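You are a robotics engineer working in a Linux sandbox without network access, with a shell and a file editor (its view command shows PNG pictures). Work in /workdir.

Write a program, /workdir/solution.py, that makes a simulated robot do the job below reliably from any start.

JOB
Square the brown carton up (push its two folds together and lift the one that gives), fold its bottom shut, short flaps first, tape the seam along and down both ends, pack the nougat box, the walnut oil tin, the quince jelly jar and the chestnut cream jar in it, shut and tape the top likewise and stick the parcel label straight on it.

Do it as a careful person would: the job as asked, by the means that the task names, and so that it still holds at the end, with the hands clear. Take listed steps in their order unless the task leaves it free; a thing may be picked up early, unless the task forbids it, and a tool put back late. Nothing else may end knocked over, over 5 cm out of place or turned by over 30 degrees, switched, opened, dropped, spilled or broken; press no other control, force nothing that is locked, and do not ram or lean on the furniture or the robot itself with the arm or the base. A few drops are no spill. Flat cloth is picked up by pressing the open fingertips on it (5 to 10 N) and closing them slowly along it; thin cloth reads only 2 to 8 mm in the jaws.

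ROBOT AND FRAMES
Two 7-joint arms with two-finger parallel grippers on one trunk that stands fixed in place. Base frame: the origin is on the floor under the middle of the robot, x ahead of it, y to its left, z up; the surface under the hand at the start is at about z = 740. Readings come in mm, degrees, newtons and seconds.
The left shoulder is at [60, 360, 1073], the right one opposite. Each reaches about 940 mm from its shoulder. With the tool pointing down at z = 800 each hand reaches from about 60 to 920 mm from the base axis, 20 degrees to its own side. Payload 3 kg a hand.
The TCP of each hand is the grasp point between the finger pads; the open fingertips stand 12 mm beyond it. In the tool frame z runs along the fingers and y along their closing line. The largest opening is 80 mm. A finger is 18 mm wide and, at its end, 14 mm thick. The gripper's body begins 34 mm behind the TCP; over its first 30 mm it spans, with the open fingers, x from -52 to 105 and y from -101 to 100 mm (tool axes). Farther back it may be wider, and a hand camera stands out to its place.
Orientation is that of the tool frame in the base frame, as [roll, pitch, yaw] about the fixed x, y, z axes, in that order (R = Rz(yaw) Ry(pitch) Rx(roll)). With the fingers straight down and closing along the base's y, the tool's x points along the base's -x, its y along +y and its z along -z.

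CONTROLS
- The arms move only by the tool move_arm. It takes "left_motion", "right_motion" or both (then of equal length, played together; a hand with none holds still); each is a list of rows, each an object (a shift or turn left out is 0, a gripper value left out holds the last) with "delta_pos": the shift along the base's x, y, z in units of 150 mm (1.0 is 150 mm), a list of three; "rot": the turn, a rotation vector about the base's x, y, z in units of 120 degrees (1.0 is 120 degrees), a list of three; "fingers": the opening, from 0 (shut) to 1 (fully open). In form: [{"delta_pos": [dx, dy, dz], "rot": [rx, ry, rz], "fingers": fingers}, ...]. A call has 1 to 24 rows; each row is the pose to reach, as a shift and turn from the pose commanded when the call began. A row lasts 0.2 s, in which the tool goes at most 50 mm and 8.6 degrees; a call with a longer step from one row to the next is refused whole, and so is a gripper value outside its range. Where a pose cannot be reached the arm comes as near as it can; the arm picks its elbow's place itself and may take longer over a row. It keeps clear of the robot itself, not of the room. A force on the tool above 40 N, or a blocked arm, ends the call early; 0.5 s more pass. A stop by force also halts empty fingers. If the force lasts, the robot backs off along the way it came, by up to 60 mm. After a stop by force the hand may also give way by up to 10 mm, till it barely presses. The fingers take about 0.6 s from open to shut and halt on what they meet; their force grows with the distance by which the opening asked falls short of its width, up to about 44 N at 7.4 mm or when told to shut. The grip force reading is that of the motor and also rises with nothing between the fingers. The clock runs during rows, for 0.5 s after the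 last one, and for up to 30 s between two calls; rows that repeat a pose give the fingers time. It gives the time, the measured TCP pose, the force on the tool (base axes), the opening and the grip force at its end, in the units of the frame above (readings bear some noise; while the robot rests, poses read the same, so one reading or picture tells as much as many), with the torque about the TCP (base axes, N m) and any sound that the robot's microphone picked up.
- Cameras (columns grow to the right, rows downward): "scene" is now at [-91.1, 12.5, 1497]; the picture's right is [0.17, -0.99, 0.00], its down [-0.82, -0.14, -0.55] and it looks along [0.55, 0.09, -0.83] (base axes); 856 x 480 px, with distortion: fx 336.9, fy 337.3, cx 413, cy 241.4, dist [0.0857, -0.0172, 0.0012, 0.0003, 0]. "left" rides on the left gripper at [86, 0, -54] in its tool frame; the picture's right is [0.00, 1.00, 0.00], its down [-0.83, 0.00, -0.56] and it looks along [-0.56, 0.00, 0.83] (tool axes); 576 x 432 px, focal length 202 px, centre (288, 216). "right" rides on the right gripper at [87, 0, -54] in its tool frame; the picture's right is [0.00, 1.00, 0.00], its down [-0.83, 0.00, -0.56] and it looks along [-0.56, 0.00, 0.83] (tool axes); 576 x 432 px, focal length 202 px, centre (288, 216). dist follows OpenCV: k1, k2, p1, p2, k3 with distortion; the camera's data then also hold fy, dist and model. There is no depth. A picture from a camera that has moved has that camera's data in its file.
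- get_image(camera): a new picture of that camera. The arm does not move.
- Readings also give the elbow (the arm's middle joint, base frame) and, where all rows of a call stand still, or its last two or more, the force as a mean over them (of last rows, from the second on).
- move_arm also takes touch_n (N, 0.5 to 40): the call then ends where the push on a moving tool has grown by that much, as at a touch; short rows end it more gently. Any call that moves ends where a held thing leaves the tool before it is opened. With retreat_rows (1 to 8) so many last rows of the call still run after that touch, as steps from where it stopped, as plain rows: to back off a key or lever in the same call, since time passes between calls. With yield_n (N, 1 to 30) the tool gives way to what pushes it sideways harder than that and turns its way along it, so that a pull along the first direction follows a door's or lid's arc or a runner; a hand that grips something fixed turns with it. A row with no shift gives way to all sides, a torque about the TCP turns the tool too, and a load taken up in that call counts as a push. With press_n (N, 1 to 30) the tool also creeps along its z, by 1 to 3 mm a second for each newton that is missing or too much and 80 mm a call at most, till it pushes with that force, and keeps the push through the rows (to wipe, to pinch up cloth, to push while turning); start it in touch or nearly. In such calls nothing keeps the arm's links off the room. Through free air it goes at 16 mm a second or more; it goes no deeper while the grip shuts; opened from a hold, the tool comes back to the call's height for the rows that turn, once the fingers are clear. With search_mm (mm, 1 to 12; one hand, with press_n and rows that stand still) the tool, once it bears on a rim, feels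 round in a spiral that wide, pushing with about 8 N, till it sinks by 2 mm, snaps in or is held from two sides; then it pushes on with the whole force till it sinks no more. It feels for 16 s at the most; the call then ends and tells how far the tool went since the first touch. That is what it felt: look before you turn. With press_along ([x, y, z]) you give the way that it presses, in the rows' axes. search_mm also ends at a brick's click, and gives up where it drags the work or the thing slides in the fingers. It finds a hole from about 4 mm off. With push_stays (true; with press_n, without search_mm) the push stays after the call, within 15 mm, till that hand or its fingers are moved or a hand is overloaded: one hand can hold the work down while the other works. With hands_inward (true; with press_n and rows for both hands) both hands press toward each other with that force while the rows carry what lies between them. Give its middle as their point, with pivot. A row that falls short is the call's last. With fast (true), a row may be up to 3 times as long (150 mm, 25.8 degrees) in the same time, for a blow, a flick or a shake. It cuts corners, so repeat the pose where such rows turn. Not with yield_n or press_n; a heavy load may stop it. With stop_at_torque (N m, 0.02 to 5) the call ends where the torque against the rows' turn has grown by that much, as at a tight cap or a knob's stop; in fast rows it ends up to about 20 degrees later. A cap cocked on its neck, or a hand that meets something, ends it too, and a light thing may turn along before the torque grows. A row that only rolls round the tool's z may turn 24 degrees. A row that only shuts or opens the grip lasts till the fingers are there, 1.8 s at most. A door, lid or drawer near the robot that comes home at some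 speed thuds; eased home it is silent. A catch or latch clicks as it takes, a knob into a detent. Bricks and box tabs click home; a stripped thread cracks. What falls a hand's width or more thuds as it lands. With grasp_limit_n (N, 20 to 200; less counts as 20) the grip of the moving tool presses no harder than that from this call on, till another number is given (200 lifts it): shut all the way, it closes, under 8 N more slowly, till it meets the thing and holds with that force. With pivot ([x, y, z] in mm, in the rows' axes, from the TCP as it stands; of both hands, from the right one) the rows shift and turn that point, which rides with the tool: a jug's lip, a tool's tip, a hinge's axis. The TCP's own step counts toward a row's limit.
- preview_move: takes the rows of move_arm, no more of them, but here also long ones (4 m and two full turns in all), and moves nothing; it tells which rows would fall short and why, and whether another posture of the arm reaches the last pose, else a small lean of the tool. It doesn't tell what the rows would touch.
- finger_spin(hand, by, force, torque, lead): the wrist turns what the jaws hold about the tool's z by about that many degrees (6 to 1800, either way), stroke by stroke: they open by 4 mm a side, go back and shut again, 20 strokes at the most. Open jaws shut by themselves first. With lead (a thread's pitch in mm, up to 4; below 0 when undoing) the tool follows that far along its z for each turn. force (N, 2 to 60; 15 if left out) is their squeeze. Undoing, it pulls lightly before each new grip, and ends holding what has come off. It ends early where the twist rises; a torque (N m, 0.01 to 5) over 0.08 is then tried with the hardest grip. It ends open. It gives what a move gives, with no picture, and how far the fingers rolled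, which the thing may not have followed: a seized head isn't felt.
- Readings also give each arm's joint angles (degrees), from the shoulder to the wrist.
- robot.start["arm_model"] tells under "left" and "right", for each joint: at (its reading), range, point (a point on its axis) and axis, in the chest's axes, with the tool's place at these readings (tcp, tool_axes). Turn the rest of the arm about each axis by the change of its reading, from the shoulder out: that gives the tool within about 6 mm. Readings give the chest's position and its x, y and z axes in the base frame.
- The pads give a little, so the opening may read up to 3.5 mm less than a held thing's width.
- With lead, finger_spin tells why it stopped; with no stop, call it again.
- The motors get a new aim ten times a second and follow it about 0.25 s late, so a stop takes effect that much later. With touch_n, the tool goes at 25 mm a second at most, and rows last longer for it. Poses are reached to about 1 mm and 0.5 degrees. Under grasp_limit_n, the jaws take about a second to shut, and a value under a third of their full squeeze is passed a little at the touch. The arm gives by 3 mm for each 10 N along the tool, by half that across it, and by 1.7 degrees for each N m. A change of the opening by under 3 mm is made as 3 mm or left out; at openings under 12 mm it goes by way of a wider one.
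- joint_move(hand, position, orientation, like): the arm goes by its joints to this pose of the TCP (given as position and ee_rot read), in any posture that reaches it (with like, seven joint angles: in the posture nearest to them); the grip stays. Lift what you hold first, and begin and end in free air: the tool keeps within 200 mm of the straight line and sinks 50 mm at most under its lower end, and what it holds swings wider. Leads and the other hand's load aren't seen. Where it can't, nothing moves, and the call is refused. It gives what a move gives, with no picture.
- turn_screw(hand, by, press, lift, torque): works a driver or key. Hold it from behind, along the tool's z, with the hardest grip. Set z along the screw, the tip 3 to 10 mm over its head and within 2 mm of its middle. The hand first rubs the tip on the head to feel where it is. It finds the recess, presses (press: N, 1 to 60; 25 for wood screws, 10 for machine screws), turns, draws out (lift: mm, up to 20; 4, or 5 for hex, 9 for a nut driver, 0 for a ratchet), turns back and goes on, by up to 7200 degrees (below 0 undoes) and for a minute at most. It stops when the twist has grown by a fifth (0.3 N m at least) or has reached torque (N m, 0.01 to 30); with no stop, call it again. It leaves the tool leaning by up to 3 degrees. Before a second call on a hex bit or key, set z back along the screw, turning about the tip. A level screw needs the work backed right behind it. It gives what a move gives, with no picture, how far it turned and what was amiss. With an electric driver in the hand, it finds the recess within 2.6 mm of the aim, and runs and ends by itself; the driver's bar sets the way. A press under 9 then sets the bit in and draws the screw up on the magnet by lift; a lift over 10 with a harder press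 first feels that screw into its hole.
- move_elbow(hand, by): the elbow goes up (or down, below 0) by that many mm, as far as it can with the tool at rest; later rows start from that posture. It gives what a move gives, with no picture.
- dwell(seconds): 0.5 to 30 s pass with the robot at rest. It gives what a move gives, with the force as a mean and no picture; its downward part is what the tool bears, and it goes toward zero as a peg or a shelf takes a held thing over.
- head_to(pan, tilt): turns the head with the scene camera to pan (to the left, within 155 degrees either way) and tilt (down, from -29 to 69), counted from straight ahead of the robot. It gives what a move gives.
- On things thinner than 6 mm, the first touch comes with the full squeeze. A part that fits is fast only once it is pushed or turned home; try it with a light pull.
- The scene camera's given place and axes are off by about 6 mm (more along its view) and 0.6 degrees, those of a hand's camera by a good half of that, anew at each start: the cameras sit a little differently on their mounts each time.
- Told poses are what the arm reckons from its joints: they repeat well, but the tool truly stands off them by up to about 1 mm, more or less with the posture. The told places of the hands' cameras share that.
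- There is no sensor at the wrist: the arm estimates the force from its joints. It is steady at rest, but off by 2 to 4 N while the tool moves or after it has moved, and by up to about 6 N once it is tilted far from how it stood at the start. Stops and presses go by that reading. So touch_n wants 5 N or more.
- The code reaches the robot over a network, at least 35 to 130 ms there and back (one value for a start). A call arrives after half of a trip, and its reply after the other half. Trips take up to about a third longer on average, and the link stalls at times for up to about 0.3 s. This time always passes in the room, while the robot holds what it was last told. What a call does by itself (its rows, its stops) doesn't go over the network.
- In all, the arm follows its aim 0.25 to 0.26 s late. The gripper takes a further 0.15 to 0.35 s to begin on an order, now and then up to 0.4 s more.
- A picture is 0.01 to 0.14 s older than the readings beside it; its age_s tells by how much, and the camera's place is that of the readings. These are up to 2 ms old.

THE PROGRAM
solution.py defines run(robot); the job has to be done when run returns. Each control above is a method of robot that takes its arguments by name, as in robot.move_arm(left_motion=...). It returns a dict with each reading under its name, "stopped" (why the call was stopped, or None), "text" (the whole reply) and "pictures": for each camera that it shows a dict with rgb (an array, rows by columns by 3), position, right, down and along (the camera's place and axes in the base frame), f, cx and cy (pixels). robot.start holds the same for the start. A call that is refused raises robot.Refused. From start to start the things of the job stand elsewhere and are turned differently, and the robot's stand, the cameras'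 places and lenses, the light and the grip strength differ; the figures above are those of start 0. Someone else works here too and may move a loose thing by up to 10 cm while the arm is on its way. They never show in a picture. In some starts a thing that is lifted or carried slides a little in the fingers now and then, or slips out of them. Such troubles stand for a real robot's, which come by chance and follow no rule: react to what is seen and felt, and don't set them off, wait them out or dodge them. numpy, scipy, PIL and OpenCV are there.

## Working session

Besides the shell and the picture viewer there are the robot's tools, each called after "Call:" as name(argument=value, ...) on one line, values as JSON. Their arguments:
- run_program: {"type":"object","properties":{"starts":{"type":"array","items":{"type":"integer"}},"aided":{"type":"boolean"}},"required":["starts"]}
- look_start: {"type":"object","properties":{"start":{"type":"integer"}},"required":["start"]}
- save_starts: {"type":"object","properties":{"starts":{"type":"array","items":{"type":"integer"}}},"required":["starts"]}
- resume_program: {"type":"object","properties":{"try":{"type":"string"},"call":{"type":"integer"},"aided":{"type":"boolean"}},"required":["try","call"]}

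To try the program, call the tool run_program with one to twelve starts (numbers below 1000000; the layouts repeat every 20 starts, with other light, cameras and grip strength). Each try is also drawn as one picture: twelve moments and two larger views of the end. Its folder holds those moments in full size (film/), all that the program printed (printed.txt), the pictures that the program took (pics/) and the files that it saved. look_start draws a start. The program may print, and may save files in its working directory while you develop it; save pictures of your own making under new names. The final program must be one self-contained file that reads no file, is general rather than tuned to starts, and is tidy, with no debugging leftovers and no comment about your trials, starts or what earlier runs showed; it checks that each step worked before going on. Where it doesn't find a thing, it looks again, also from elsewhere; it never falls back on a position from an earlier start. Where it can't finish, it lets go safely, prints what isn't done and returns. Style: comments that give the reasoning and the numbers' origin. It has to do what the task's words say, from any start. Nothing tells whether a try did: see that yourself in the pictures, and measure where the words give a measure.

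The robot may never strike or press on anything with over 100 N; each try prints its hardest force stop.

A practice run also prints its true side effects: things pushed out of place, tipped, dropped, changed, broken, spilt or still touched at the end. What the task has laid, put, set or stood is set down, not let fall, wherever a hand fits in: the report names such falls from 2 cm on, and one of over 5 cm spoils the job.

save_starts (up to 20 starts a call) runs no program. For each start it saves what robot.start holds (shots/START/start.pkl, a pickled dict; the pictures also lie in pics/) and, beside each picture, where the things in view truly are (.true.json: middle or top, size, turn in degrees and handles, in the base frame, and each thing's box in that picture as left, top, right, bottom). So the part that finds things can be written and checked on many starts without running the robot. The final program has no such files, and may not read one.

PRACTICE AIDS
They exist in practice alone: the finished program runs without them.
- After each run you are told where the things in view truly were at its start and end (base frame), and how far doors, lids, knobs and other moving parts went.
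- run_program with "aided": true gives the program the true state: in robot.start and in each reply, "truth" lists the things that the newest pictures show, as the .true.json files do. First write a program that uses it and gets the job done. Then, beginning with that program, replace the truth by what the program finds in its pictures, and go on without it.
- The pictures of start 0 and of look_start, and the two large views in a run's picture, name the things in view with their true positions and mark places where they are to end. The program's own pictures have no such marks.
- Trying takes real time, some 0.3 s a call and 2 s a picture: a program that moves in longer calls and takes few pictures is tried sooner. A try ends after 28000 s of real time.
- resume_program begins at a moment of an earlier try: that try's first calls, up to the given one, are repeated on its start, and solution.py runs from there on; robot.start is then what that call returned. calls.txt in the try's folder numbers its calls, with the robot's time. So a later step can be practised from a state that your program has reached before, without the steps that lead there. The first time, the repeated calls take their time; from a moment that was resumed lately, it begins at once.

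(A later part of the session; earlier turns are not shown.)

```bash
cd /workdir && cat src/c_things.py
```

```text
# ------------------------------------------------------------------------------------------------------ things
# Sizes are in mm, as measured on the things themselves. Heights count from the table.

CARD, FLAP = 3.5, 75.5           # the card's thickness and a flap's length
HALF_LONG, HALF_SHORT = 110, 75  # half the carton's inside
SIDES = ('front', 'right', 'back', 'left')                  # the walls as the robot sees them; front and back are long


class Carton:
    """The carton as last seen: u runs along its seam to the right, v across it away from the robot.

    It lies on a long wall, its upper flaps towards the robot, or stands on its lower flaps, open or shut. skew is
    the angle between its walls (2 when flat); flaps are the upper flaps' angles, from 0 (upright) inward.
    """

    def __init__(self, foot, yaw, lying, shut_below=False, shut_above=False, skew=90, flaps=(0, 0, 0, 0)):
        self.foot, self.yaw, self.lying, self.skew = level(foot), yaw, lying, skew
        self.shut_below, self.shut_above, self.flaps = shut_below, shut_above, vec(*[90] * 4 if shut_above else flaps)
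        self.u, self.v = heading(yaw), heading(yaw + 90)
        self.axes = np.column_stack([self.u, Z, -self.v] if lying else [self.u, self.v, Z])
        self.middle = self.foot + Z * (CARD + HALF_SHORT * sind(skew) if lying else 52.3 if shut_below else 126)
        self.top = self.middle + Z * (51 + CARD)            # the middle of the seam, once shut

    def but(self, **changes):
        names = ('foot', 'yaw', 'lying', 'shut_below', 'shut_above', 'skew', 'flaps')
        return Carton(**{**{name: getattr(self, name) for name in names}, **changes})

    def wall(self, side):
        """The middle of a wall's inner face, the way along it, its outward normal, half its length and height."""
        k, across = SIDES.index(side), self.axes @ heading(self.skew)
        sign = 1 if k < 2 else -1
        if k % 2:
            return (self.middle + sign * HALF_LONG * self.u, across, sign * np.cross(across, self.axes[:, 2]),
                    HALF_SHORT, 47)                         # a short flap shuts under the long ones
        return self.middle - sign * HALF_SHORT * across, self.u, -sign * self.axes[:, 1], HALF_LONG, 51

    def flap(self, side):
        return self.flaps[SIDES.index(side)]

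    def on_flap(self, side, angle, length=FLAP, depth=CARD):
        """A point on the middle line of an upper flap, so far from its hinge and outside its inner face."""
        middle, _, out, _, height = self.wall(side)
        return middle + self.axes[:, 2] * (height + length * cosd(angle) + depth * sind(angle)) + out * (
            depth * cosd(angle) - length * sind(angle))

    def block(self):
        """The box that it fills."""
        points = np.vstack(self.shape()['card'])
        return Block((points.max(0) + points.min(0)) / 2, np.ptp(points, axis=0)).put(self.foot, self.yaw)

    def parts(self):
        parts, up = [], self.axes[:, 2]
        for side, upper in zip(SIDES, self.flaps):
            middle, along, out, half, height = self.wall(side)
            parts.append(middle + box((-half, half), (0, CARD), (-height, height)) @ np.array([along, out, up]))
            for end, angle in ((up, upper), (-up, 90 * self.shut_below)):
                axes = np.array([along, out * cosd(angle) + end * sind(angle), end * cosd(angle) - out * sind(angle)])
                parts.append(middle + end * height + box((CARD - half, half - CARD), (0, CARD), (0, FLAP)) @ axes)
        return parts

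    def shape(self):
        """Its looks in its own axes."""
        return {'card': [part - Z * TABLE for part in self.but(foot=(0, 0), yaw=0).parts()]}


# A kind of thing: the box that it fills, the yaws that it may have, and its looks.
Kind = namedtuple('Kind', 'body yaws shape')
LEAFLET, FEEDER, GUN = 'leaflet', 'label feeder', 'tape gun'
GOODS = NOUGAT, TIN, QUINCE, CHESTNUT = 'nougat box', 'walnut oil tin', 'quince jelly jar', 'chestnut cream jar'
LABEL_END, LABEL_HEIGHT = -71, 75                           # the label's free end on the feeder
LABEL = box((-30, 30), (LABEL_END, LABEL_END + 90), (LABEL_HEIGHT - 0.3, LABEL_HEIGHT))
HUB = drum(37, 10, 36, (53, 54))                            # the tape gun's red hub
KINDS = {
    LEAFLET: Kind(Block((0, 33, 103), (422, 120, 305), turn(X, -31)), range(-120, -59, 3),
                  {'paper': [np.vstack([box((-211, 211), [-96], [3]), box((211, -211), [59], [265])])]}),
    FEEDER: Kind(Block((0, 0, 37.5), (120, 143, 75)), range(-135, -44, 5),
                 {'paper': [LABEL], 'dark': [box((-60, 60), (-47, 71), (0, 74))]}),
    GUN: Kind(Block((0, 0, 29), (307, 125, 58)), range(-180, 180, 6),
              {'red': [box((-151, -22), (-28, -7), (12, 41)), HUB]}),
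    NOUGAT: Kind(Block((0, 0, 17), (85, 45, 34)), range(0, 180, 6),
                 {'paper': [box((-42.5, 42.5), (-22.5, 22.5), (32, 34))]}),
    TIN: Kind(Block((0, 0, 33.5), (52, 36, 67)), range(0, 360, 12),      # its top and three sides: one has a label
              {'green': list(box((-25, 25), (-17, 17), (0, 56))[[[1, 5, 7, 3], [0, 1, 3, 2], [4, 6, 7, 5], [2, 3, 7, 6]]])}),
    QUINCE: Kind(Block((0, 0, 31), (48, 48, 62)), [0], {'red lid': [drum(0, 0, 22.7, (49, 62))]}),
    CHESTNUT: Kind(Block((0, 0, 31), (48, 48, 62)), [0], {'yellow': [drum(0, 0, 22, (50, 62))]}),
}


def tumbled(name, R, height, shape):
    """A thing turned by R about its middle, which is then at that height; shape gives its looks before the turn."""
    body = KINDS[name].body
    shape = {colour: [(part - body.centre) @ R.T + Z * height for part in parts] for colour, parts in shape.items()}
    return Kind(Block(Z * height, 2 * body.half, R), range(-180, 180, 6), shape)


# A thing that has slipped from the hand may come to rest in another stance than the usual one, which is the first.
# The gun may lie upturned, or stand on edge: on its tail and its roll, or on its tail and its roller.
STANCES = {name: [kind] for name, kind in KINDS.items()}
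STANCES[GUN] += [tumbled(GUN, R, height, {'red': [box((-151, end), (-28, -7), (12, 41))],
                                          'tape': [drum(37, 10, 53, (6, 54))]})
                 for R, height, end in ((turn(X, 180), 29, -40), (turn(Y, -21) @ turn(X, -90), 50, -30),
                                        (turn(Y, -6.5) @ turn(X, 90), 45, -30))]
CAMERAS = ('scene',) + HANDS


def outline(shape, numbers):
    """A shape's first colour, which has the sharpest edges, for a thing at [x, y, yaw]."""
    colour = next(iter(shape))
    return {colour: put(shape[colour], numbers, numbers[2])}


def slipped(grip, numbers):
    """A grip on the gun (the hand's pose in the gun's axes) after a slide along it and up, and a swing."""
    return grip[0] + vec(numbers[0], 0, numbers[1]), turn(Y, numbers[2]) @ grip[1]


def camera_of(picture):
    return vec(*picture['position']), np.column_stack([picture[axis] for axis in ('right', 'down', 'along')])


class Eyes:
    """Finds things and keeps the rig's list of them up to date."""

    def __init__(self, rig):
        self.rig, self.things, self.table, self.views = rig, rig.things, None, []
        self.lost = set()                                   # things that may lie anywhere and any way up
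        self.errors, self.table_tones, self.mounts = {name: np.zeros(6) for name in CAMERAS}, {}, {}
        for hand in HANDS:                                  # so that a hand sees in the same frame as it moves
            (p, R), (position, axes) = rig.pose(hand), camera_of(rig.reply['pictures'][hand])
            self.mounts[hand] = R.T @ (position - p), R.T @ axes

    def view(self, name):
        rig = self.rig
        rig.call('dwell', seconds=0.5)                      # a picture is up to 0.14 s old: the arm must have settled
        picture = rig.robot.get_image(camera=name)['pictures'][name]
        told = camera_of(picture)
        if name in HANDS:
            p, R = rig.aim[name] = rig.pose(name)
            told = p + R @ self.mounts[name][0], R @ self.mounts[name][1]
        view = View(name, picture, told, self.errors[name])
        for hand in HANDS:
            if hand == name:                                # the fingers begin at row 268, the body at row 365
                gap = max(0, int(0.85 * rig.width(hand)) - 8)
                view.clear[365:] = view.clear[268:, :288 - gap] = view.clear[268:, 288 + gap:] = 0
                continue
            centres, radii = rig.arms[hand].balls(rig.joints(hand))
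            view.hide([centre + box(*[(-r, r)] * 3) * 0.9 for centre, r in zip(centres[0], radii)])
            view.hide([rig.arms[hand].points[0] + box((-90, 90), (-80, 80), (-330, 0))])
        if name not in self.table_tones:
            self.table_tones[name] = view.table_tone()
        view.tones -= np.float32(self.table_tones[name])
        return view

    def glance(self, hand, point, camera):
        """A view with the fingers down over a point and the camera on the given side; none if there is no way."""
        pose = self.rig.arms[hand].within((point, leaning(camera)), 770)
        if self.rig.room([at_height(pose, CLEAR), pose], hand_points(80)) < 15 or not self.rig.ease(**{hand: [pose]}):
            return []
        self.rig.prepare(fingers=80, **{hand: [pose]})
        self.rig.move(**{hand: pose})
        return [self.view(hand)]

    def overview(self, point, spread=300):
        """Views from the head and from a hand on either side of a point."""
        rig = self.rig
        for hand in HANDS:
            with suppress(Trouble):
                rig.rise(hand)
        leftward = point[1] > np.mean([rig.aim[hand][0][1] for hand in HANDS])
        for hand in HANDS if leftward else HANDS[::-1]:     # the leading hand makes room for the other
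            spot = vec(max(point[0] - 70, 400), point[1] + (spread if hand == 'left' else -spread), CLEAR)
            with suppress(Trouble):
                rig.prepare(**{hand: [rig.arms[hand].within((spot, leaning(-X)))]})
        self.views = [self.view(name) for name in CAMERAS]
        return self.views

    def spot(self, name, views, near=None, reach=130, sure=0.3, also=()):
        """Looks for a thing in these views, near a place or all over the table; True if it is there."""
        others = [thing for other, thing in self.things.items() if other != name] + list(also)

        def allowed(points):
            feet = points * (1, 1, 0) + Z * (TABLE + 5)
            return (self.table.distance(feet) < 0) & np.all([thing.distance(feet) > 10 for thing in others], 0)

        def fit(stance):
            kind, around = STANCES[name][stance], near
            if near is None:                                # this is rough, as the outline changes across the table
                around = search(views, kind.shape, self.table.foot, self.table.half[:2], kind.yaws, allowed)[0]
            foot, yaw, score = search(views, kind.shape, around, reach, kind.yaws, allowed)
            numbers, found = adjust(views, lambda n: outline(kind.shape, n), [*foot[:2], yaw], [10, 10, 6])
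            note('  spot' if sure < 0.4 else '  check', name, numbers, round(score, 2), round(found, 2), *versus(self, name, numbers), *[stance] * (name in self.lost))
            return score * (found > sure - 0.1), kind.body.put(numbers, numbers[2], stance)

        score, thing = max(map(fit, range(len(STANCES[name]) if name in self.lost else 1)), key=lambda pair: pair[0])
        if score > sure:
            self.things[name] = thing
        return score > sure

    def find(self, name, views):
        """Finds a thing in these views, else in others from all along the table."""
        known = name in self.things and name not in self.lost
        if known and self.spot(name, views, self.things[name].foot) or self.spot(name, views):
            return self.things[name]
        for y in (150, -450, -150):
            if self.spot(name, self.overview(vec(self.table.foot[0] - 150, y), 200)):
                return self.things[name]
        raise Trouble(f'the {name} is nowhere to be seen')

    def fit_carton(self, views, guesses, reach, yaws):
        """The carton that explains the views best, starting from these guesses, and how much of it was found."""
        fits = [(search(views, guess.shape(), guess.foot, reach, guess.yaw + yaws), guess) for guess in guesses]
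        (foot, yaw, score), carton = max(fits, key=lambda fit: fit[0][2])
        carton, expected = carton.but(foot=foot, yaw=yaw), carton.flaps

        def carton_at(n):
            return carton.but(foot=n, yaw=n[2], skew=n[3], flaps=n[4:])

        def merit(k, angle):                                # a flap that hides in the outline stays as expected
            parts = carton.but(flaps=np.where(np.arange(4) == k, angle, carton.flaps)).parts()
            return sum(view.agreement('card', parts) for view in views) - 2.5 * abs(angle - expected[k])

        for flap_doubt in (2, 6):
            numbers, found = adjust(views, lambda n: {'card': carton_at(n).parts()},
                                    [*carton.foot[:2], carton.yaw, carton.skew, *carton.flaps],
                                    [10, 10, 4, 4] + [flap_doubt] * 4)
            carton = carton_at(numbers)
            for k in range(4 * (flap_doubt == 2 and not carton.lying and not carton.shut_above)):
                carton.flaps[k] = max([carton.flaps[k], *range(-90, 91, 6)], key=lambda angle: merit(k, angle))
        note('  carton', numbers, round(score, 2), round(found, 2), *versus(self, 'carton', carton))
        return carton, min(score, found)

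    def carton(self, *guesses):
        """The carton as it stands now; the guesses say how it may stand."""
        for spread, reach, swing in ((300, 130, 20), (220, 300, 44), (380, 300, 44)):
            views = self.overview(guesses[0].foot, spread)
            carton, quality = self.fit_carton(views, guesses, reach, np.arange(-swing, swing + 1, 4))
            if quality > 0.5:
                for name in KINDS:                          # someone may have moved them
                    if name in self.things:
                        self.spot(name, views, self.things[name].foot, sure=0.42, also=[carton.block()])
                return carton
        raise Trouble('the carton does not look as it should')

    def gun_in_hand(self, grip):
        """How far the gun has slid (along it, up) and swung in the right hand's grip, from its hub's outline."""
        view, hand = self.view('right'), self.rig.aim['right']

        def hub(numbers):
            p, R = compose(hand, inverse(slipped(grip, numbers)))
            return {'red': [HUB @ R.T + p]}

        numbers, found = adjust([view], hub, [0, 0, 0], [4, 1, 6], reaches=(40, 24, 12, 6, 4))
        note('  hub', numbers, round(found, 2))
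        if found < 0.18:
            raise Trouble('the tape gun does not sit in the hand as it should')
        return numbers

    @staticmethod
    def taped(views, start, end, across):
        """True if tape shows along a line on the carton: it is much less blue than the card beside it."""
        points = np.linspace(start, end, 15)[:, None] + np.outer((-50, -9, 9, 50), across)
        seen = np.zeros(len(points), bool)
        for view in views:
            pixels = view.project(points)
            blue = view.sample(view.tones[..., 1], pixels)
            less = blue[:, [0, 3]].mean(1) - blue[:, 1:3].mean(1)
            seen |= (less > 0.18) & (view.sample(view.clear, pixels).min(1) > 0.99)
            note('    tape', view.name, np.round(np.percentile(less, [0, 20, 50, 100]) * 100), view.sample(view.clear, pixels).min(1).mean().round(1))
        return seen.mean() > 0.75

    def survey(self):
        """Finds everything and learns from that how the cameras sit on their mounts; gives the flat carton."""
        self.rig.park(*HANDS)
        self.rig.call('head_to', pan=-12, tilt=52)          # at the middle of the arms' common reach
        views = [self.view(name) for name in CAMERAS]
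        middle = search(views, {'table': [box((-360, 360), (-700, 700), (-1, 0))]}, vec(700, -200), 300, [0])[0]
        self.table = Block((0, 0, 0), (720, 1400, 2000)).put(middle, 0)
        self.things['oddments'] = Block((250, -535, 60), (110, 170, 120)).put(middle, 0)  # in the far right corner
        guess = Carton(middle - X * 180, -90, lying=True, skew=2)
        flat, quality = self.fit_carton(views, [guess], 300, np.arange(-44, 45, 4))
        flat = flat if quality > 0.5 else self.carton(guess)
        for name in KINDS:
            self.find(name, views)
        # Views with the wrist turned three ways, far and near, tell a shift of a camera from a turn.
        marks = [FEEDER, NOUGAT, GUN]
        feeder, nougat, gun = (self.things[name].foot for name in marks)
        for hand, far, near in (('right', flat.foot, [gun]), ('left', (flat.foot + feeder) / 2, [feeder, nougat])):
            self.rig.park(HANDS[hand == 'left'])
            for camera in (-X, Y, -Y):
                views += self.glance(hand, level(far, 1000), camera)
            for point in near:
                views += self.glance(hand, level(point, 900), -X)
        shapes = [flat.but(skew=2, flaps=[0] * 4).shape()] + [KINDS[name].shape for name in marks]

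        def scene(n):
            parts = {}
            for shape, numbers in zip(shapes, n[18:].reshape(-1, 3)):
                for colour, more in outline(shape, numbers).items():
                    parts[colour] = parts.get(colour, []) + more
            return parts

        places = [(*thing.foot[:2], thing.yaw) for thing in [flat] + [self.things[name] for name in marks]]
        doubts = np.repeat([7, 0.6, 3.5, 0.35, 3.5, 0.35], 3)             # the mounts' stated errors
        numbers, found = adjust(views, scene, np.r_[np.zeros(18), np.ravel(places)], np.r_[doubts, [15, 15, 4] * 4],
                                lambda n, view: n[6 * CAMERAS.index(view.name):][:6], (14, 10, 6, 4, 3, 3))
        note('calibrated', numbers[:18], round(found, 2))
        for name, error in zip(CAMERAS, numbers[:18].reshape(3, 6)):
            self.errors[name][:] = error
        for name in KINDS:                                  # anew, as an arm may have hidden a good at first
            self.spot(name, views, None if name in GOODS else self.things[name].foot, 60)
        return Carton(numbers[18:], numbers[20], lying=True, skew=2)
```

```bash
cd /workdir && sed -n 1,400p src/d_job.py
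```

```text
# --------------------------------------------------------------------------------------------------------- job

# Grips on the tape gun, as the hand's pose in the gun's axes. All take the handle's front end, near the weight.
GUN_GRIPS = [(vec(-35, -17, 32), R) for R in (frame(-Z, -X), frame(-Z, X), turn(Y, -25) @ frame(-Z, X))]
WORK_GRIP = GUN_GRIPS[-1]
ROLLER = vec(141.5, -49.5, 29)                              # the middle of its roller, whose radius is 12
TAB = 46                                                    # the leaflet shows the tape half way down the end walls

# How each good is packed: its place (along u, v and up), the camera's side there, the hand's lean from that side,
# and how far from the middle and how deep the fingers take it. The hand (202 by 157 mm) only fits
# into the carton, or over its rim, in these ways. The short flaps make the floor 4 mm higher at the ends.
Packing = namedtuple('Packing', 'slot camera lean offset depth')
PACKING = {
    NOUGAT: Packing(vec(0, -30, 5), Y, 12, 22, 14),
    TIN: Packing(vec(0, 46.5, 5), Y, 15, 0, 32),
    QUINCE: Packing(vec(-55, 0, 9), X, 0, 0, 12),
    CHESTNUT: Packing(vec(55, 0, 9), -X, 0, 0, 12),
}
# Opening and force. The thin box gives by 3 mm under the gentlest grip; the upturned gun has to swing in the fingers.
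SQUEEZE = {(NOUGAT, 0): (41, 20), (GUN, 1): (0, 22)}
TABLE_TOP = Block((0, 0, TABLE / 2), (4000, 4000, TABLE))
CIRCLE = np.vstack([drum(0, 0, 140, [0]), drum(0, 0, 210, [120])])  # the room in which the carton and the fingers turn
FOOTING = drum(0, 0, 105, [0])                              # this much of it has to be table
STILL = np.zeros(3), np.eye(3)
EDGE = (-9, 0, 12)                                          # the fingertips' edge away from the camera


def swings(a, b):
    """Ways from one pose to another with the wrist turning either way round."""
    middle = between(a, b, 0.5)
    return [[a, middle, b], [a, (middle[0], turn(Z, 180) @ middle[1]), b]]


def on_gun(stand, grip):
    """The hand's pose for a grip on the gun that lies at a stand (foot, yaw)."""
    return compose((stand[0], turn(Z, stand[1])), grip)


def roll_of(gun):
    """The middle of the gun's tape roll."""
    return gun.centre + gun.axes @ vec(37, 10, 0)


def load_points(block, grip):
    """The hand and what it holds, in tool axes."""
    return np.vstack([hand_points(30), (block.points(30) - grip[0]) @ grip[1]])


class Job:
    def __init__(self, robot):
        self.rig = Rig(robot)
        self.eyes, self.things = Eyes(self.rig), self.rig.things
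        self.carton = self.station = self.gun_home = self.gun_stand = self.pick = None
        self.expected, self.attempt, self.packed = [], 0, set()

    # ------------------------------------------------------------------------------------------ ways of working

    def achieve(self, what, done, action, tries=3):
        """Acts on the carton and looks at it until it is as it should be."""
        for self.attempt in range(tries):
            if done(self.carton):
                return
            self.expected = []                              # the action says how it may leave the carton
            note('ACT', what, action.__name__, '#%d' % self.rig.robot.n)
            try:
                action(self.carton)
            except Trouble as trouble:
                print(f'While trying to {what}: {trouble}')
                note('TROUBLE', what, trouble)
                self.expected *= not isinstance(trouble, Cramped)
                self.back_off()
            self.carton = self.eyes.carton(*self.expected, self.carton)
            if GUN in self.eyes.lost or not self.gun_at(self.gun_stand, 50):
                with suppress(Trouble):
                    self.move_gun([self.gun_stand])
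                self.carton = self.eyes.carton(self.carton)
            tr(self.rig)
        if not done(self.carton):
            raise Trouble(f'could not {what}')

    def back_off(self):
        """Lets go and draws the hands back along their fingers, then up and aside."""
        rig = self.rig
        for hand in HANDS:
            if rig.aim[hand][0][2] < CLEAR - 5:
                with suppress(Trouble):
                    rig.grip(hand, min(80, rig.width(hand) + 12))
                    rig.slide(hand, -40 * rig.aim[hand][1][:, 2], step=10)
        for way_out, hand in product((rig.rise, rig.park, rig.park), HANDS):      # one may wait for the other
            with suppress(Trouble):
                way_out(hand)

    def best(self, options, enough=10, least=0):
        """The first option (hand, ..., its way or both hands' ways) that is followed with ease, else the easiest."""
        eases = []
        for option in options:
            ways = option[-1] if isinstance(option[-1], dict) else {option[0]: option[-1]}
            eases.append((self.rig.ease(**ways), option))
            if eases[-1][0] >= enough:
                break
        ease, option = max(eases, key=lambda pair: pair[0], default=(0, None))
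        note('  best', len(eases), round(ease))
        if ease <= least:
            raise Cramped('neither arm finds a way')
        return option

    def free_place(self, wish, cloud, footing, but=(), also=()):
        """The place near a wish at which a cloud of points is clear of all things and others are on the table.

        The arms' reach is wide but shallow, so it rather gives way sideways.
        """
        spots = Plan(level(wish), (300, 400), 10).points.reshape(-1, 3)
        spots = spots[self.eyes.table.distance(spots[:, None] + footing).max(1) < 0]
        blocks = [thing for name, thing in self.things.items() if name not in but] + list(also)
        for spot in spots[np.argsort(np.linalg.norm((spots - level(wish)) * (3, 1, 0), axis=1))]:
            if all(block.distance(cloud + spot).min() > 8 for block in blocks):
                return spot
        return None

    def take(self, name, choose):
        """Grips a thing. choose gives (hand, opening, way) for it; the way begins with the grip."""
        rig, eyes, stance = self.rig, self.eyes, self.things[name].stance

        def seen_from(hand, pose):
            rig.move(**{hand: pose})
            return eyes.spot(name, [eyes.view(hand)], self.things[name].foot) and self.things[name].stance == stance

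        for _ in range(4):
            before = self.things[name]
            hand, opening, way = choose(before)
            over = shifted(way[0], Z * 70 + (before.foot - level(way[0][0])) * (stance > 0))
            rig.prepare(fingers=opening, but=name, **{hand: [over] + way})
            if not any(seen_from(hand, shifted(over, Z * up)) for up in (0, 130)):
                break
            thing = self.things[name]                       # someone may have moved it meanwhile
            twist = wrap(thing.yaw - before.yaw, 360 if name == GUN else 180) * (len(KINDS[name].yaws) > 1)
            if distance(thing.foot, before.foot) < 7 and abs(twist) < 7:
                self.pick = thing.foot + turn(Z, twist) @ (way[0][0] - before.foot), turn(Z, twist) @ way[0][1]
                rig.move(step=15, wary=True, **{hand: [shifted(self.pick, Z * 50), self.pick]})
                if not 15 < rig.grip(hand, *SQUEEZE.get((name, stance), (0, 200))) < opening - 3 or rig.squeeze(hand) < 5:
                    break
                note('  took', name, rig.width(hand), rig.squeeze(hand), rig.force(hand).round())
                return hand, opening, [self.pick] + way[1:]
        eyes.lost.add(name)
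        raise Trouble(f'the {name} is not where it seemed to be')

    def look_again(self, name, hand, pose):
        """Makes sure from close by that a thing has not been moved or misjudged."""
        before = self.things[name]
        self.rig.move(**{hand: pose})
        self.eyes.spot(name, [self.eyes.view(hand)], before.foot)
        if distance(self.things[name].foot, before.foot) > 12 or self.things[name].stance != before.stance:
            raise Trouble(f'the {name} is not as it seemed')

    def grips(self, name, thing, packing, camera=-X):
        """Grips on a good, as (opening, pose): first those with the most room and the camera on the given side."""
        size, found = 2 * KINDS[name].body.half, []
        for angle in {NOUGAT: (0, 180), TIN: (0, 180, 90, 270)}.get(name, range(0, 360, 30)):
            along = heading(thing.yaw + angle)
            pose = (thing.foot + along * packing.offset + Z * (size[2] - packing.depth + 12),
                    leaning(along, -along, packing.lean))
            for slack in (22, 12):
                opening = size[int(angle % 180 == 0)] + slack
                room = self.rig.room([shifted(pose, Z * 200), pose], hand_points(opening), name, [self.carton.block()])
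                if room > 2:
                    edgewise = name == TIN and angle % 180 > 0
                    found.append((min(room, 8) + slack / 2 + 2 * along @ camera - 6 * edgewise, opening, pose))
                    break
        return [grip[1:] for grip in sorted(found, key=lambda grip: -grip[0])]

    def carry(self, name, choose):
        """Takes a good along a way whose last poses lead straight down to its place, and lets go there."""
        rig = self.rig
        hand, _, way = self.take(name, choose)
        width, thing = rig.width(hand), self.things[name]
        try:
            rig.move(step=10, **{hand: at_height(way[0], min(way[0][0][2] + 40, way[1][0][2]))})
            rig.move(step=30, **{hand: way[1:-2]})
            rig.move(step=10, **{hand: way[-2]})
            rig.move(step=4, **{hand: way[-1]})
        except Trouble:
            if abs(rig.width(hand) - width) < 4 and rig.squeeze(hand) > 5:      # still in the hand: back to where it stood
                rig.move(step=25, **{hand: [at_height(rig.aim[hand], way[1][0][2]), way[2], way[1]]})
                rig.move(step=8, **{hand: way[0]})
            raise
        note('  carried', name, rig.force(hand).round(), KNOWN.get(name, {}).get('foot_top_z'))
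        if abs(rig.width(hand) - width) > 4 or rig.squeeze(hand) < 5:
            raise Trouble(f'the {name} has slipped from the fingers')
        foot, axes = compose(compose(way[-1], inverse(way[0])), (thing.foot, turn(Z, thing.yaw)))
        self.things[name] = KINDS[name].body.put(foot, bearing(axes[:, 0]))
        rig.grip(hand, width + 14)
        rig.move(step=15, **{hand: [way[-2], shifted(way[-2], Z * 60)]})

    # ------------------------------------------------------------------------------------------------ making room

    def survey(self):
        """Finds everything and takes the gun out of the way."""
        self.carton = self.eyes.survey()
        self.gun_home = self.things[GUN]
        self.choose_station()
        self.gun_stand = self.move_gun(self.gun_stands())

    def choose_station(self):
        """The place where the carton is worked on has room for it lying flat and for the hands at their widest."""
        flat, lying = Carton(-Y * HALF_SHORT, -90, lying=True, skew=2), Carton((0, 0), -90, lying=True, shut_below=True)
        poses = self.rolling_way(lying, lying.but(lying=False), 'left', 45)[::2]
        poses += self.rolling_way(Carton((0, 0), -90, lying=False), lying, 'left', 45)[::2]
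        poses += [self.left_stop(flat, a, -15) for a in (2, 60, 75, 92)]
        shape = np.vstack([hand_points(80, 30), drum(0, 0, 55, (-130, -200))])            # with the wrist
        hands = np.vstack([shape @ R.T + p - Z * TABLE for p, R in poses])
        cloud = np.vstack([flat.block().points(25) - Z * TABLE, hands + Y * 8, CIRCLE])
        self.station = self.free_place(vec(500, -180), cloud, FOOTING, but=[GUN])
        if self.station is None or self.station[1] < -290:  # so far right, the left arm would be at full stretch
            self.station = self.free_place(vec(500, -180), cloud, FOOTING, but=[GUN, *GOODS])
        if self.station is None:
            raise Trouble('there is no room on the table')
        note('station', self.station, 'table', self.eyes.table.foot)
        for name in GOODS * 2:
            if name in self.things and self.things[name].distance(cloud + self.station).min() < 5:
                with suppress(Trouble):
                    self.set_aside(name, self.things[name].foot, cloud + self.station)
                self.back_off()
                self.eyes.find(name, self.eyes.overview(self.things[name].foot, 200))

    def set_aside(self, name, wish, keep_free):
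        """Moves a good or, if it is hemmed in, a neighbour of it."""
        foot = self.things[name].foot
        around = np.vstack([keep_free, Block(foot, (170, 170, 20)).points(25)])
        for good in sorted(set(GOODS) & set(self.things), key=lambda good: distance(self.things[good].foot, foot)):
            with suppress(Cramped):
                return self.move_good(good, *((wish, keep_free) if good == name else (self.things[good].foot, around)))
        raise Cramped(f'the {name} is hemmed in')

    def move_good(self, name, wish, keep_free):
        """Moves a good as near to a wish as it can stand clear of some points, with room round it for the hand."""
        rig, body, carton = self.rig, KINDS[name].body, self.carton.block()
        upright = PACKING[name]._replace(lean=0, offset=0, depth=23 if name == TIN else 12)
        others = [thing for other, thing in self.things.items() if other != name] + [carton]

        def moves(thing):
            spots = Plan(level(wish), (300, 400), 20).points.reshape(-1, 3)
            for spot in spots[np.argsort(np.linalg.norm(spots - level(wish), axis=1))]:
                moved = body.put(spot, thing.yaw)
                if (self.eyes.table.distance(spot) < -60 and distance(spot, thing.foot) > 20 and spot[0] < 680
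                        and min(other.distance(moved.points(15)).min() for other in others) > 35
                        and moved.distance(keep_free).min() > 20
                        and all(self.grips(name, body.put(spot + 6 * heading(a), thing.yaw), PACKING[name])
                                for a in (0, 120, 240))):
                    yield spot - thing.foot

        def lifts(thing):
            for by, (opening, grip), hand in product(islice(moves(thing), 3), self.grips(name, thing, upright)[:4], HANDS):
                low = rig.room([grip, shifted(grip, by)], load_points(thing, grip), name, [carton]) > 5
                way = [shifted(grip, by * share + Z * (15 if low else 100)) for share in (0, 0.5, 1)]
                if rig.room(way + [shifted(grip, by)], hand_points(opening), name, [carton]) > 3:
                    yield hand, opening, [grip] + way + [shifted(grip, by + Z * 14), shifted(grip, by)]

        rig.park(*HANDS)
        try:
            note('  aside', name)
            self.carry(name, lambda thing: self.best(lifts(thing)))
        except Cramped:
            if name != NOUGAT:                              # a taller thing would topple
                raise
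            thing = self.things[name]
            self.slide_away(name, thing.foot + Z * 2 * body.half[2], moves(thing), 6)

    def slide_away(self, name, top, moves, newtons):
        """Where there is no room for the fingers beside a thing, their tips press on its top and slide it away."""
        rig, thing, carton = self.rig, self.things[name], [self.carton.block()]

        def room(by):
            return rig.room([STILL, shifted(STILL, by)], thing.points(15), name, carton)

        def options():
            for by in moves:
                if room(by) > min(4, room(0 * by) - 1):
                    for hand, angle in product(HANDS, (180, 135, 225, 90, 270)):
                        way = [place(top + step, leaning(heading(angle))) for step in (Z * 105, Z * 8, Z * 8 + by)]
                        if rig.room(way, hand_points(0), name, carton) > 3:
                            yield hand, by, way

        hand, by, way = self.best(islice(options(), 30))
        note('  slide', by)
        rig.prepare(fingers=0, but=name, **{hand: way})
        self.look_again(name, hand, way[0])
        rig.move(step=15, wary=True, **{hand: way[1]})
        if rig.feel(hand, -Z, newtons, 21):
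            rig.slide(hand, by, step=8)
            self.things[name] = STANCES[name][thing.stance].body.put(thing.foot + by, thing.yaw, thing.stance)
        rig.slide(hand, Z * 60, step=15)
        rig.rise(hand)

    def gun_stands(self):
        """Places (foot, yaw) for the gun beside the station, with its head towards the robot, as it is taken up."""
        bench = Block(self.station - Y * 30, (330, 720, 300))
        wish = bench.centre - X * 40 - Y * 420
        for yaw in (195, 170, 220, 145):
            cloud = KINDS[GUN].body.points(25) @ turn(Z, yaw).T
            foot = self.free_place(wish, cloud, cloud * 0.9, but=[GUN], also=[bench])
            if foot is not None and self.rig.ease(right=[on_gun((foot, yaw), WORK_GRIP)]) > 8:
                yield foot, yaw

    def gun_at(self, stand, slack):
        gun = self.things[GUN]
        return not gun.stance and distance(gun.foot, stand[0]) < slack and abs(wrap(gun.yaw - stand[1])) < slack / 2.5

    def move_gun(self, stands):
        """Brings the gun to the first of these stands that it can be taken to, and gives that stand."""
        rig, eyes, stands = self.rig, self.eyes, list(stands)
        for attempts_left in range(12, -1, -1):
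            rig.park('left')
            gun = eyes.find(GUN, [eyes.view('right'), eyes.view('scene')])
            for stand in stands:
                if self.gun_at(stand, 25):
                    eyes.lost.discard(GUN)
                    return stand
            if attempts_left:
                with self.gun_mishaps():
                    try:
                        (self.carry_gun, self.turn_gun_over, self.topple_gun)[min(gun.stance, 2)](stands)
                    except Cramped:
                        if self.pick:
                            raise
                        self.drag_gun(stands)
        raise Trouble('could not move the tape gun')

    @contextmanager
    def gun_mishaps(self):
        """After a mishap, a gun that is still in the hand goes back where it was taken from."""
        rig, self.pick = self.rig, None
        try:
            yield
        except Trouble as trouble:
            print(f'While working with the tape gun: {trouble}')
            note('TROUBLE gun', trouble)
            if self.pick:
                self.eyes.lost.add(GUN)
                with suppress(Trouble):
                    if 15 < rig.width('right') < 30 and rig.squeeze('right') > 5:
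                        if distance(rig.aim['right'][0], self.pick[0]) > 30:
                            rig.prepare(loaded=True, but=GUN, right=[self.pick])
                        self.set_gun_down(self.pick)
            self.back_off()

    def room_at_gun(self, way, opening=60):
        """True if the hand can come down on the start of a way near the gun and follow it."""
        way = [shifted(way[0], Z * 250)] + way
        return bool(self.rig.room(way, hand_points(opening), GUN, [self.carton.block()]) > 2)

    def carry_gun(self, stands):
        """Level and as low as things allow."""
        rig = self.rig

        def options(gun, lift):
            for grip, stand in product(GUN_GRIPS, stands):
                start, end = on_gun((gun.foot, gun.yaw), grip), on_gun(stand, grip)
                for way in swings(shifted(start, Z * lift), shifted(end, Z * lift)) * self.room_at_gun([start]):
                    if rig.room(way, load_points(KINDS[GUN].body, grip), GUN, [self.carton.block()]) > 8:
                        yield 'right', 60, [start] + way + [end, at_height(end, 1000)]

        def lowest(gun):
            with suppress(Cramped):
                return self.best(options(gun, 30), least=2)
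            return self.best(options(gun, 130))

        way = self.take(GUN, lowest)[2]
        rig.move(right=way[1], step=12)
        rig.move(right=way[2:4], step=25, swing=6)
        self.set_gun_down(way[4])

    def set_gun_down(self, pose):
        rig = self.rig
        rig.move(right=shifted(pose, Z * 25), step=20)
        rig.move(right=shifted(pose, Z), step=5)
        rig.grip('right', 60)
        rig.slide('right', Z * 70, step=20)
        rig.rise('right')

    def turn_gun_over(self, stands):
        """Lifted by its tail, the upturned gun swings in the fingers till it hangs; it is laid down the other way.

        Friction holds it 20 degrees short of plumb, so the hand tips from one side to the other on the way.
        """
        rig = self.rig

        def arc(stand, side, camera):                       # the fingers are 291 mm from the roller's front
            return [on_gun(stand, (vec(153 - 291 * cosd(a) + 27 * sind(a), 17 * side, 291 * sind(a) + 30 * cosd(a)),
                                   leaning(X * camera, -X, a / 3))) for a in range(0, 81, 10)]

        def places():
            yield from stands
            for yaw in (90, 0, 135, 45):                    # any free place will do for now
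                cloud = KINDS[GUN].body.points(25) @ turn(Z, yaw).T
                foot = self.free_place(vec(520, stands[0][0][1]), cloud * 1.2, cloud, [GUN], [self.carton.block()])
                if foot is not None:
                    yield foot, yaw

        def options(gun):
```

```bash
cd /workdir && sed -n 401,740p src/d_job.py
```

```text
            for lift, stand, camera in product((30, 130), places(), (-1, 1)):
                up, down = arc((gun.foot, gun.yaw), 1, camera), arc(stand, -1, -camera)[::-1]
                for way in swings(shifted(up[-1], Z * lift), shifted(down[0], Z * lift)) * self.room_at_gun(up):
                    if rig.room([(p, np.eye(3)) for p, _ in way], drum(0, 0, 90, (-290, -200, -100, 0)), GUN,
                                [self.carton.block()]) > 0:
                        yield 'right', 60, up + way + down

        way = self.take(GUN, lambda gun: self.best(options(gun)))[2]
        self.pick = None                                    # there is no way back
        rig.move(right=way[1:12], step=12, swing=5)
        gun_note(rig, 'hanging')
        rig.move(right=way[12:-1], step=10)
        gun_note(rig, 'laid')
        self.set_gun_down(way[-1])
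        gun_note(rig, 'down')

    def topple_gun(self, stands):
        """The gun that stands on edge is pushed over by the top of its roll; where there is room, hub upward."""
        rig, gun = self.rig, self.things[GUN]
        tail, hub = -heading(gun.yaw), gun.axes[:, 2]

        def options():
            for push, camera in product((-hub, hub), (tail, hub, -hub, -tail)):
                fallen = KINDS[GUN].body.put(gun.foot + push * 85, gun.yaw)
                way = [place(roll_of(gun) + push * out + Z * up, leaning(camera, tail, 25))
                       for out, up in ((-62, 130), (-62, 34), (25, 34), (25, 130))]
                if (self.eyes.table.distance(fallen.centre) < -70 and self.room_at_gun(way, 0)
                        and rig.room([STILL], fallen.points(30), GUN, [self.carton.block()]) > -15):
                    yield 'right', way

        way = self.best(options(), 3)[1]
        rig.prepare(fingers=0, but=GUN, right=way)
        self.look_again(GUN, 'right', way[0])
        rig.move(right=way[1], step=15, wary=True)
        rig.move(right=way[2], step=5)
        rig.move(right=way[3], step=15)
        rig.rise('right')

    def drag_gun(self, stands):
        """Slides the gun out into the open, and rather towards a stand."""
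        gun = self.things[GUN]

        def merit(by):
            room = self.rig.room([shifted(STILL, by)], gun.points(30), GUN, [self.carton.block()])
            inside = 50 - self.eyes.table.distance(gun.points() + by).max()
            return min(room, inside, 90) - distance(gun.foot + by, stands[0][0]) / 10

        moves = sorted((heading(a) * far for a in range(0, 360, 30) for far in (70, 140)), key=merit, reverse=True)
        self.slide_away(GUN, roll_of(gun) + Z * (54 if gun.stance > 1 else 25), moves[:12], 10)

    def drag(self, carton):
        """Two spread fingertips press the lying carton flat and take it to the station; it turns late, when clear."""
        rig, goal = self.rig, carton.but(foot=self.station - Y * HALF_SHORT, yaw=-90, skew=2)
        self.expected = [goal, goal.but(skew=20, foot=goal.foot + Y * 5)]
        flat = level(carton.wall('front')[0]) + carton.u * HALF_SHORT
        press = [place(flat + carton.u * 150 * (cosd(a) - 1) + Z * (13 + 150 * sind(a)), leaning(-carton.v))
                 for a in np.linspace(max(carton.skew, 2), 2, 6)]
        way = [place(flat + s * (goal.foot - flat) + Z * 18, leaning(-heading(carton.yaw + 90 + s * s * (
            goal.yaw - carton.yaw)))) for s in np.linspace(0, 1, 7)]
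        rig.prepare(fingers=80, right=press + way)
        rig.move(right=shifted(press[0], Z * 30))
        rig.move(right=press, step=8)
        down = rig.feel('right', -Z, 9, 18) or 18
        rig.move(right=[shifted(pose, -Z * down) for pose in way[1:]], step=10, swing=3)
        rig.slide('right', Z * 30 + Y * 3, step=5)
        rig.slide('right', Z * 40 + Y * 15, step=10)

    # --------------------------------------------------------------------------------------------- squaring up

    def square_up(self):
        """Opens the lying carton and stands it on its top flaps."""
        def go_on(carton):
            astray = distance(level(carton.wall('front')[0]), self.station) > 25 or abs(carton.yaw + 90) > 6
            if astray and carton.skew < 8 and self.attempt < 3:
                return self.drag(carton)
            try:
                if carton.skew > 65:
                    return self.roll(carton)
                return self.prise(carton) if carton.skew < 8 else self.crank(carton)
            except Cramped:
                self.choose_station()
                return self.drag(carton)

        self.achieve('square the carton up', lambda c: not c.lying, go_on, tries=12)

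    @staticmethod
    def left_stop(carton, angle, push):
        """The left fingers' side against the left fold. As the wall there rises they lean away, and then climb it."""
        lean, up = np.interp(angle, [30, 60, 85], [0, 27, 42]), np.interp(angle, [60, 85], [0, 30])
        fold = level(carton.wall('front')[0] - carton.u * HALF_LONG)
        return place(fold + carton.u * (push + up * cosd(angle)) + Z * (1 + 18 * sind(lean) + up * sind(angle)),
                     leaning(-carton.u, -carton.u, lean), EDGE)

    def prise(self, carton):
        """Pushes the folds together and lifts the right one along its arc, which leaves the carton ajar."""
        rig, u = self.rig, carton.u
        self.expected = [carton.but(skew=19, foot=carton.foot - u * 4)]
        hinge = carton.wall('front')[0] + u * HALF_LONG

        def poses(angles, push=None):
            ways = {'left': [], 'right': []}
            for a in angles:                                # 11 mm too far is 30 N, which starts the right fold
                k = push or np.interp(a, [6, 10, 14, 20, 30, 45], [11 + self.attempt / 2, 8, 5, 3, 1, 0])
                fold = hinge + 150 * (u * cosd(a) + Z * sind(a)) + CARD * (u * sind(a) - Z * cosd(a))
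                ways['left'].append(self.left_stop(carton, min(a, 52), k))
                ways['right'].append(place(fold - u * k, leaning(u, u, -3), (-9, 0, np.interp(a, [2, 6], [8.5, 6]))))
            return ways

        beside, arc = poses([2], -15), poses([2, 6, 10, 14, 20, 30, 40, 50, 58])
        rig.prepare(fingers=0, **{hand: beside[hand] + arc[hand] for hand in HANDS})
        rig.move(**{hand: shifted(beside[hand][0], Z * 40) for hand in HANDS})
        rig.move(step=12, **beside)
        rig.move(step=3, **poses([2]))
        note('  pushed', rig.force('left').round(), rig.force('right').round())
        rig.move(step=4, swing=3, **arc)
        tr(rig, 'top')
        rig.move(step=6, swing=3, **poses([50, 40, 30, 20, 12], -1))     # eased back, or it would jump
        rig.move(step=15, left=shifted(rig.aim['left'], Z * 30 - u * 10), right=shifted(rig.aim['right'], Z * 30 + u * 20))

    def crank(self, carton):
        """Takes the raised fold between the open fingers and swings it well past upright, as it springs back."""
        rig, u = self.rig, carton.u
        front = carton.wall('front')[0]
        self.expected = [carton.but(skew=a, foot=front + u * HALF_SHORT * cosd(a)) for a in (77, 45, 13)]

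        def notch(a, gap=None):
            """One finger lies outside the fold, the other so far above the upper wall (below 0 it presses)."""
            gap = np.interp(a, [72, 88, 100, 130], [1, -5.5, -5, -2.5]) if gap is None else gap
            lean = np.interp(a, [10, 30, 110, 150], [20, 25, 25, 10])
            out, up = 150 * cosd(a), 150 * sind(a)
            z = up + CARD + gap - 45 * sind(lean)
            corners = [(out + CARD * sind(a), up - CARD * cosd(a)), (out, up + CARD)]
            touches = [x - (height - z) * sind(lean) / cosd(lean) for x, height in corners if height > z]
            if a > 30 and z < corners[0][1]:
                touches.append(out + ((z - up) * cosd(a) + CARD) / sind(a))
            R = leaning(-carton.v, u, lean)
            return place(front + u * (HALF_LONG + max(touches)) + Z * z, R, (0, 22.5 * np.sign(R[:, 1] @ u), 12))

        first = max(10, min(carton.skew - 3, 60))
        rise, over = np.r_[first, np.arange(first + 3, 92, 4), 92], [notch(a) for a in np.linspace(94, 131, 15)]
        right, left = [notch(a) for a in rise], [self.left_stop(carton, max(a, 60), -1 - 2.5 * (a > 70)) for a in rise]
        start = shifted(right[0], u * 4)
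        rig.prepare(fingers=0, right=[start] + right + over, left=left[:1] + left + left[-1:] * 15)
        rig.grip('right', 45)
        rig.move(left=shifted(left[0], Z * 40 - u * 12), right=shifted(start, Z * 50))
        rig.move(left=shifted(left[0], -u * 12), right=start, step=6)
        rig.move(left=left[0], step=4)
        rig.move(left=left, right=right, step=4, swing=3)
        tr(rig, 'at 92')
        rig.slide('left', -u * 10, step=1.5)                # past upright the right finger alone pins the carton down
        tr(rig, 'free')
        rig.slide('left', Z * 60 - u * 15)
        rig.rise('left')
        rig.move(right=over, step=4)
        tr(rig, 'at 131')
        rig.move(right=[notch(a, -3.5) for a in np.linspace(129, 80, 22)], step=5)
        rig.move(right=[notch(80, 4)] + [notch(a, 4) for a in range(78, 65, -2)], step=1.5)
        rig.slide('right', u * 20 + Z * 80, step=8)

    # -------------------------------------------------------------------------------------------------- folding

    def fold(self):
        """Shuts the upper flaps, short ones first. Left alone, they spring back to about 55 and 40 degrees."""
        def long_ones_in(c):
            return min(c.flap('front'), c.flap('back')) > 25

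        self.achieve('fold the short flaps', lambda c: long_ones_in(c) or min(c.flap('left'), c.flap('right')) > 42,
                     self.fold_short)
        self.achieve('fold the long flaps', long_ones_in, self.fold_long)

    def fold_short(self, carton):
        """The fingertips press on a flap's free edge and take it along its arc, past level."""
        rig, R = self.rig, leaning(-carton.v, carton.v, 20)
        self.expected = [carton.but(skew=90, flaps=np.where([0, 1, 0, 1], 56, carton.flaps))]
        arcs = [[place(carton.on_flap(side, a, 76) - 3 * carton.wall(side)[2], R, EDGE)
                 for a in np.linspace(carton.flap(side), 110, 23)] for side in ('right', 'left') if carton.flap(side) < 48]
        high = carton.middle[2] + 210
        rig.park('left')
        rig.prepare(fingers=0, right=sum(arcs, []))
        for arc in arcs:
            rig.move(right=[at_height(arc[0], high), shifted(arc[0], Z * 20)])
            rig.move(right=shifted(arc[0], Z * 6), step=5)
            down = (rig.feel('right', -Z, 5, 13) or 9) - 6
            note('  edge', down)
            arc = [shifted(pose, -Z * down * max(0, 1 - k / 8)) for k, pose in enumerate(arc)]
            rig.move(right=arc[1:], step=4)
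            rig.move(right=arc[:9:-1] + [at_height(arc[10], high)], step=12)
            tr(rig, 'short')

    def fold_long(self, carton):
        """The open right hand holds both short flaps down till the front flap covers them; then the back one."""
        rig, u, v = self.rig, carton.u, carton.v
        self.expected = [carton.but(flaps=[42, 86, 42, 86])]
        R = leaning(-v, v, 20)
        rolled = turn(v, -14) @ R                           # one short flap after the other, so that they don't meet

        def on_left_flap(angle):
            return place(carton.on_flap('left', angle, 76, 0) + Z * CARD * sind(angle) + v * 2 - u * 9, rolled,
                         (-9, 54 * np.sign(rolled[:, 1] @ -u), 12))

        def sweep(side, end, aside):
            """Fingers that lean out over a corner wedge the flap's edge inward, then press it down."""
            out = carton.wall(side)[2]
            R = leaning(unit(out + u * end), unit(out + u * end), 33)
            spot = tip(R, 0, -out - 2 * Z)
            way = [place(carton.on_flap(side, a, 74) + u * end * 88, R, spot * (0, 1, 1))
                   for a in np.linspace(min(carton.flap(side), 30) - 5, 45, 8)]
            way += [place(carton.on_flap(side, a, np.interp(a, [55, 90], [67, 60])) + u * end * 88, R, spot)
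                    for a in (55, 65, 75, 85, 90)]
            return [shifted(way[0], u * end * aside + Z * 60), shifted(way[0], Z * 20 + out * 10)] + way + [
                shifted(way[-1], -Z * 2)]

        hold = [on_left_flap(a) for a in (54, 62, 70)] + [place(carton.middle + v * 2 + Z * 50.5, R, EDGE)]
        front, back = sweep('front', -1, 200), sweep('back', 1, 50)
        rig.park('left')
        rig.prepare(fingers=80, right=hold)
        rig.move(right=shifted(hold[0], Z * 25))
        rig.move(right=hold, step=5, swing=3)
        tr(rig, 'held')
        rig.prepare(fingers=0, left=front[:11])
        rig.move(left=front[:2])
        rig.move(left=front[2:11], step=5)
        rig.slide('right', Z * 100 + v * 30, step=15)
        rig.move(left=front[11:], step=4)
        rig.slide('right', u * 150 + Z * 50)
        rig.prepare(fingers=0, right=back)
        rig.move(right=back[:2])
        rig.move(right=back[2:], step=5)
        tr(rig, 'shut')
        rig.move(left=front[:8:-1], right=back[:8:-1], step=8)
        rig.move(left=[shifted(front[9], Z * 40), front[0]], right=[shifted(back[9], Z * 40), back[0]])

    # --------------------------------------------------------------------------------------------------- taping

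    def shift(self, carton, foot, yaw):
        """One stroke that turns the standing carton between the open hands towards a yaw.

        Before and after, they push it towards a place, across the walls that they touch. The left hand is at ease
        on walls that face between 70 and 160 degrees, so a half turn takes three strokes.
        """
        rig, wanted = self.rig, yaw - carton.yaw
        facing = [(wrap(carton.yaw + 90 * k), half) for k, half in enumerate((113.5, 78.5) * 2)]
        by, normal, half = max(((np.clip(a + wanted, 70, 160) - a, a, half) for a, half in facing if 62 < a < 168),
                               key=lambda stroke: stroke[0] * np.sign(wanted))
        normals = np.array([heading(normal), heading(normal + by)])
        before, after = normals * np.linalg.solve(normals @ normals.T + 0.02 * np.eye(2),
                                                  normals @ (foot - carton.foot))[:, None]
        turns = round((carton.yaw + by + 60) / 180)         # the walls are named anew as the back comes to the front
        self.expected = [carton.but(foot=carton.foot + before + after, yaw=carton.yaw + by - 180 * turns,
                                    flaps=np.roll(carton.flaps, 2 * turns))]
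        note('  stroke', carton.foot, carton.yaw, by, normal)

        def stroke(start, camera):
            def at(share, gap, moved):
                out = heading(start + by * share)
                R = leaning(out * camera, out, 10)
                return place(carton.top - Z * 32 + moved + out * (half + gap), R, tip(R, 0, -out))

            return ([at(0, 20, Z * 80), at(0, 20, 0), at(0, -1.5, 0)] + [at(s, -1.5, before) for s in np.linspace(0, 1, 7)]
                    + [at(1, gap, before + after + Z * up) for gap, up in ((-1.5, 0), (14, 0), (14, 80))])

        # Once the top is shut, the right hand's camera may also stand in over it.
        options = [{'left': stroke(normal, 1), 'right': stroke(normal + 180, camera)}
                   for camera in ((-1, 1) if carton.shut_above else (1,))]
        ways, = self.best((ways,) for ways in options if rig.room(ways['right'], hand_points(80)) > 3)
        rig.prepare(fingers=80, **ways)
        for first, last, step in ((0, 1, 45), (1, 2, 12), (2, 3, 4), (3, 4, 10), (4, 7, 10), (7, 10, 10), (10, 11, 10), (11, 13, 20)):
            rig.move(step=step, swing=4, **{hand: poses[first:last] for hand, poses in ways.items()})
            tr(rig, 'shift %d' % last)

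    @staticmethod
    def roller_at(carton, grip, out, up, tilt=35):
        """The hand that holds the roller so far right of the seam's middle and above it, the gun tilted back."""
        axes = turn(carton.v, tilt) @ np.column_stack([-Z, carton.u, -carton.v])
        return compose(place(carton.top + carton.u * out + Z * up, axes, ROLLER), grip)

    def taping_ways(self, carton, stand):
        """Ways from a grip on the gun to the carton's end, as low as things allow, and on along the strip."""
        pick, load = on_gun(stand, WORK_GRIP), load_points(KINDS[GUN].body, WORK_GRIP)
        strip = [self.roller_at(carton, WORK_GRIP, *spot) for spot in (
            (190, 0), (150, -TAB), (126, -TAB), (126, 12), (110, 12, 15), (-25, 12, 15), (-5, 112, 25), (180, 70), (190, 0))]
        for lift in (40, 120, 250) * int(self.rig.room(strip, load, GUN) > 0):
            for lead in swings(shifted(pick, Z * lift), strip[0]):
                if self.rig.room(lead, load, GUN, [carton.block(), TABLE_TOP]) > 5:
                    yield 'right', 60, [pick] + lead + strip[1:] + lead[1::-1] + [pick]

    def tape(self):
        """Two strips that overlap in the middle; each runs up an end wall and along the seam."""
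        # The right arm, so near its own shoulder, needs the seam turned a little to the left.
        also = [self.gun_home] if self.carton.shut_below else []
        x = self.carton.foot[0]
        foot = self.free_place(vec(x, np.interp(x, [380, 460], [-100, -170])), CIRCLE, FOOTING * 0.9, also=also)
        foot = self.carton.foot if foot is None else foot
        self.rig.park('left')
        _, yaw, self.gun_stand, _ = self.best(
            ('right', yaw, stand, way) for stand in chain([self.gun_stand], self.gun_stands()) for yaw in (-60, -50, -70, -40)
            for _, _, way in self.taping_ways(self.carton.but(foot=(x, foot[1]), yaw=yaw), stand))
        note('tape at', foot, yaw, self.gun_stand)
        if not self.gun_at(self.gun_stand, 50):
            self.move_gun([self.gun_stand])

        def go_on(carton):
            eyes, top, u, v = self.eyes, carton.top, carton.u, carton.v
            if strips and not eyes.taped(eyes.views, top - u * 45, top - u * 105, v):
                return self.shift(carton, foot, yaw - 180)
            if abs(carton.yaw - yaw) > 6:
                return self.shift(carton, foot, yaw)
            self.lay_strip(carton)
            edge = top + u * (HALF_LONG + CARD)
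            near, far = eyes.glance('right', edge + u * 60 + Z * 95, u), eyes.overview(carton.foot)
            beside = near + [view for view in far if view.name == 'right']            # only these see the end wall
            if eyes.taped(near + far, top, edge - u * 8, v) and eyes.taped(beside, edge - Z * 8, edge - Z * 42, v):
                strips.append(carton)
                self.carton = carton.but(shut_above=True)

        strips = []
        self.achieve('tape the seam', lambda c: len(strips) == 2, go_on, tries=11)

    def hold_shut(self, carton):
        """The open left hand presses both long flaps down at the left end, one after the other."""
        rig, u, v = self.rig, carton.u, carton.v
        R, spot = leaning(u, -u, 25), carton.top - u * 80
        rolled = turn(u, 14) @ R
        way = [place(spot + v * (78 - 76 * sind(a) + CARD * cosd(a)) + Z * (76 * cosd(a) + up), rolled,
                     (-9, 40 * np.sign(rolled[:, 1] @ v), 12)) for a, up in ((28, 21), (28, -16), (46, -12))]
        way += [place(spot + Z * 25, R, EDGE), place(spot, R, EDGE)]
        rig.prepare(fingers=80, left=way)
        rig.move(left=way[0])
        rig.move(left=way[1:], step=5, swing=3)
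        rig.slide('left', -Z * 7, step=2)                   # the arm gives: this is about 12 N
        tr(rig, 'hold')

    def lay_strip(self, carton):
        rig, u = self.rig, carton.u
        if GUN in self.eyes.lost:
            raise Cramped('the tape gun is not at hand')
        self.expected = [carton.but(shut_above=True)]
        rig.park('right')
        self.hold_shut(carton)
```

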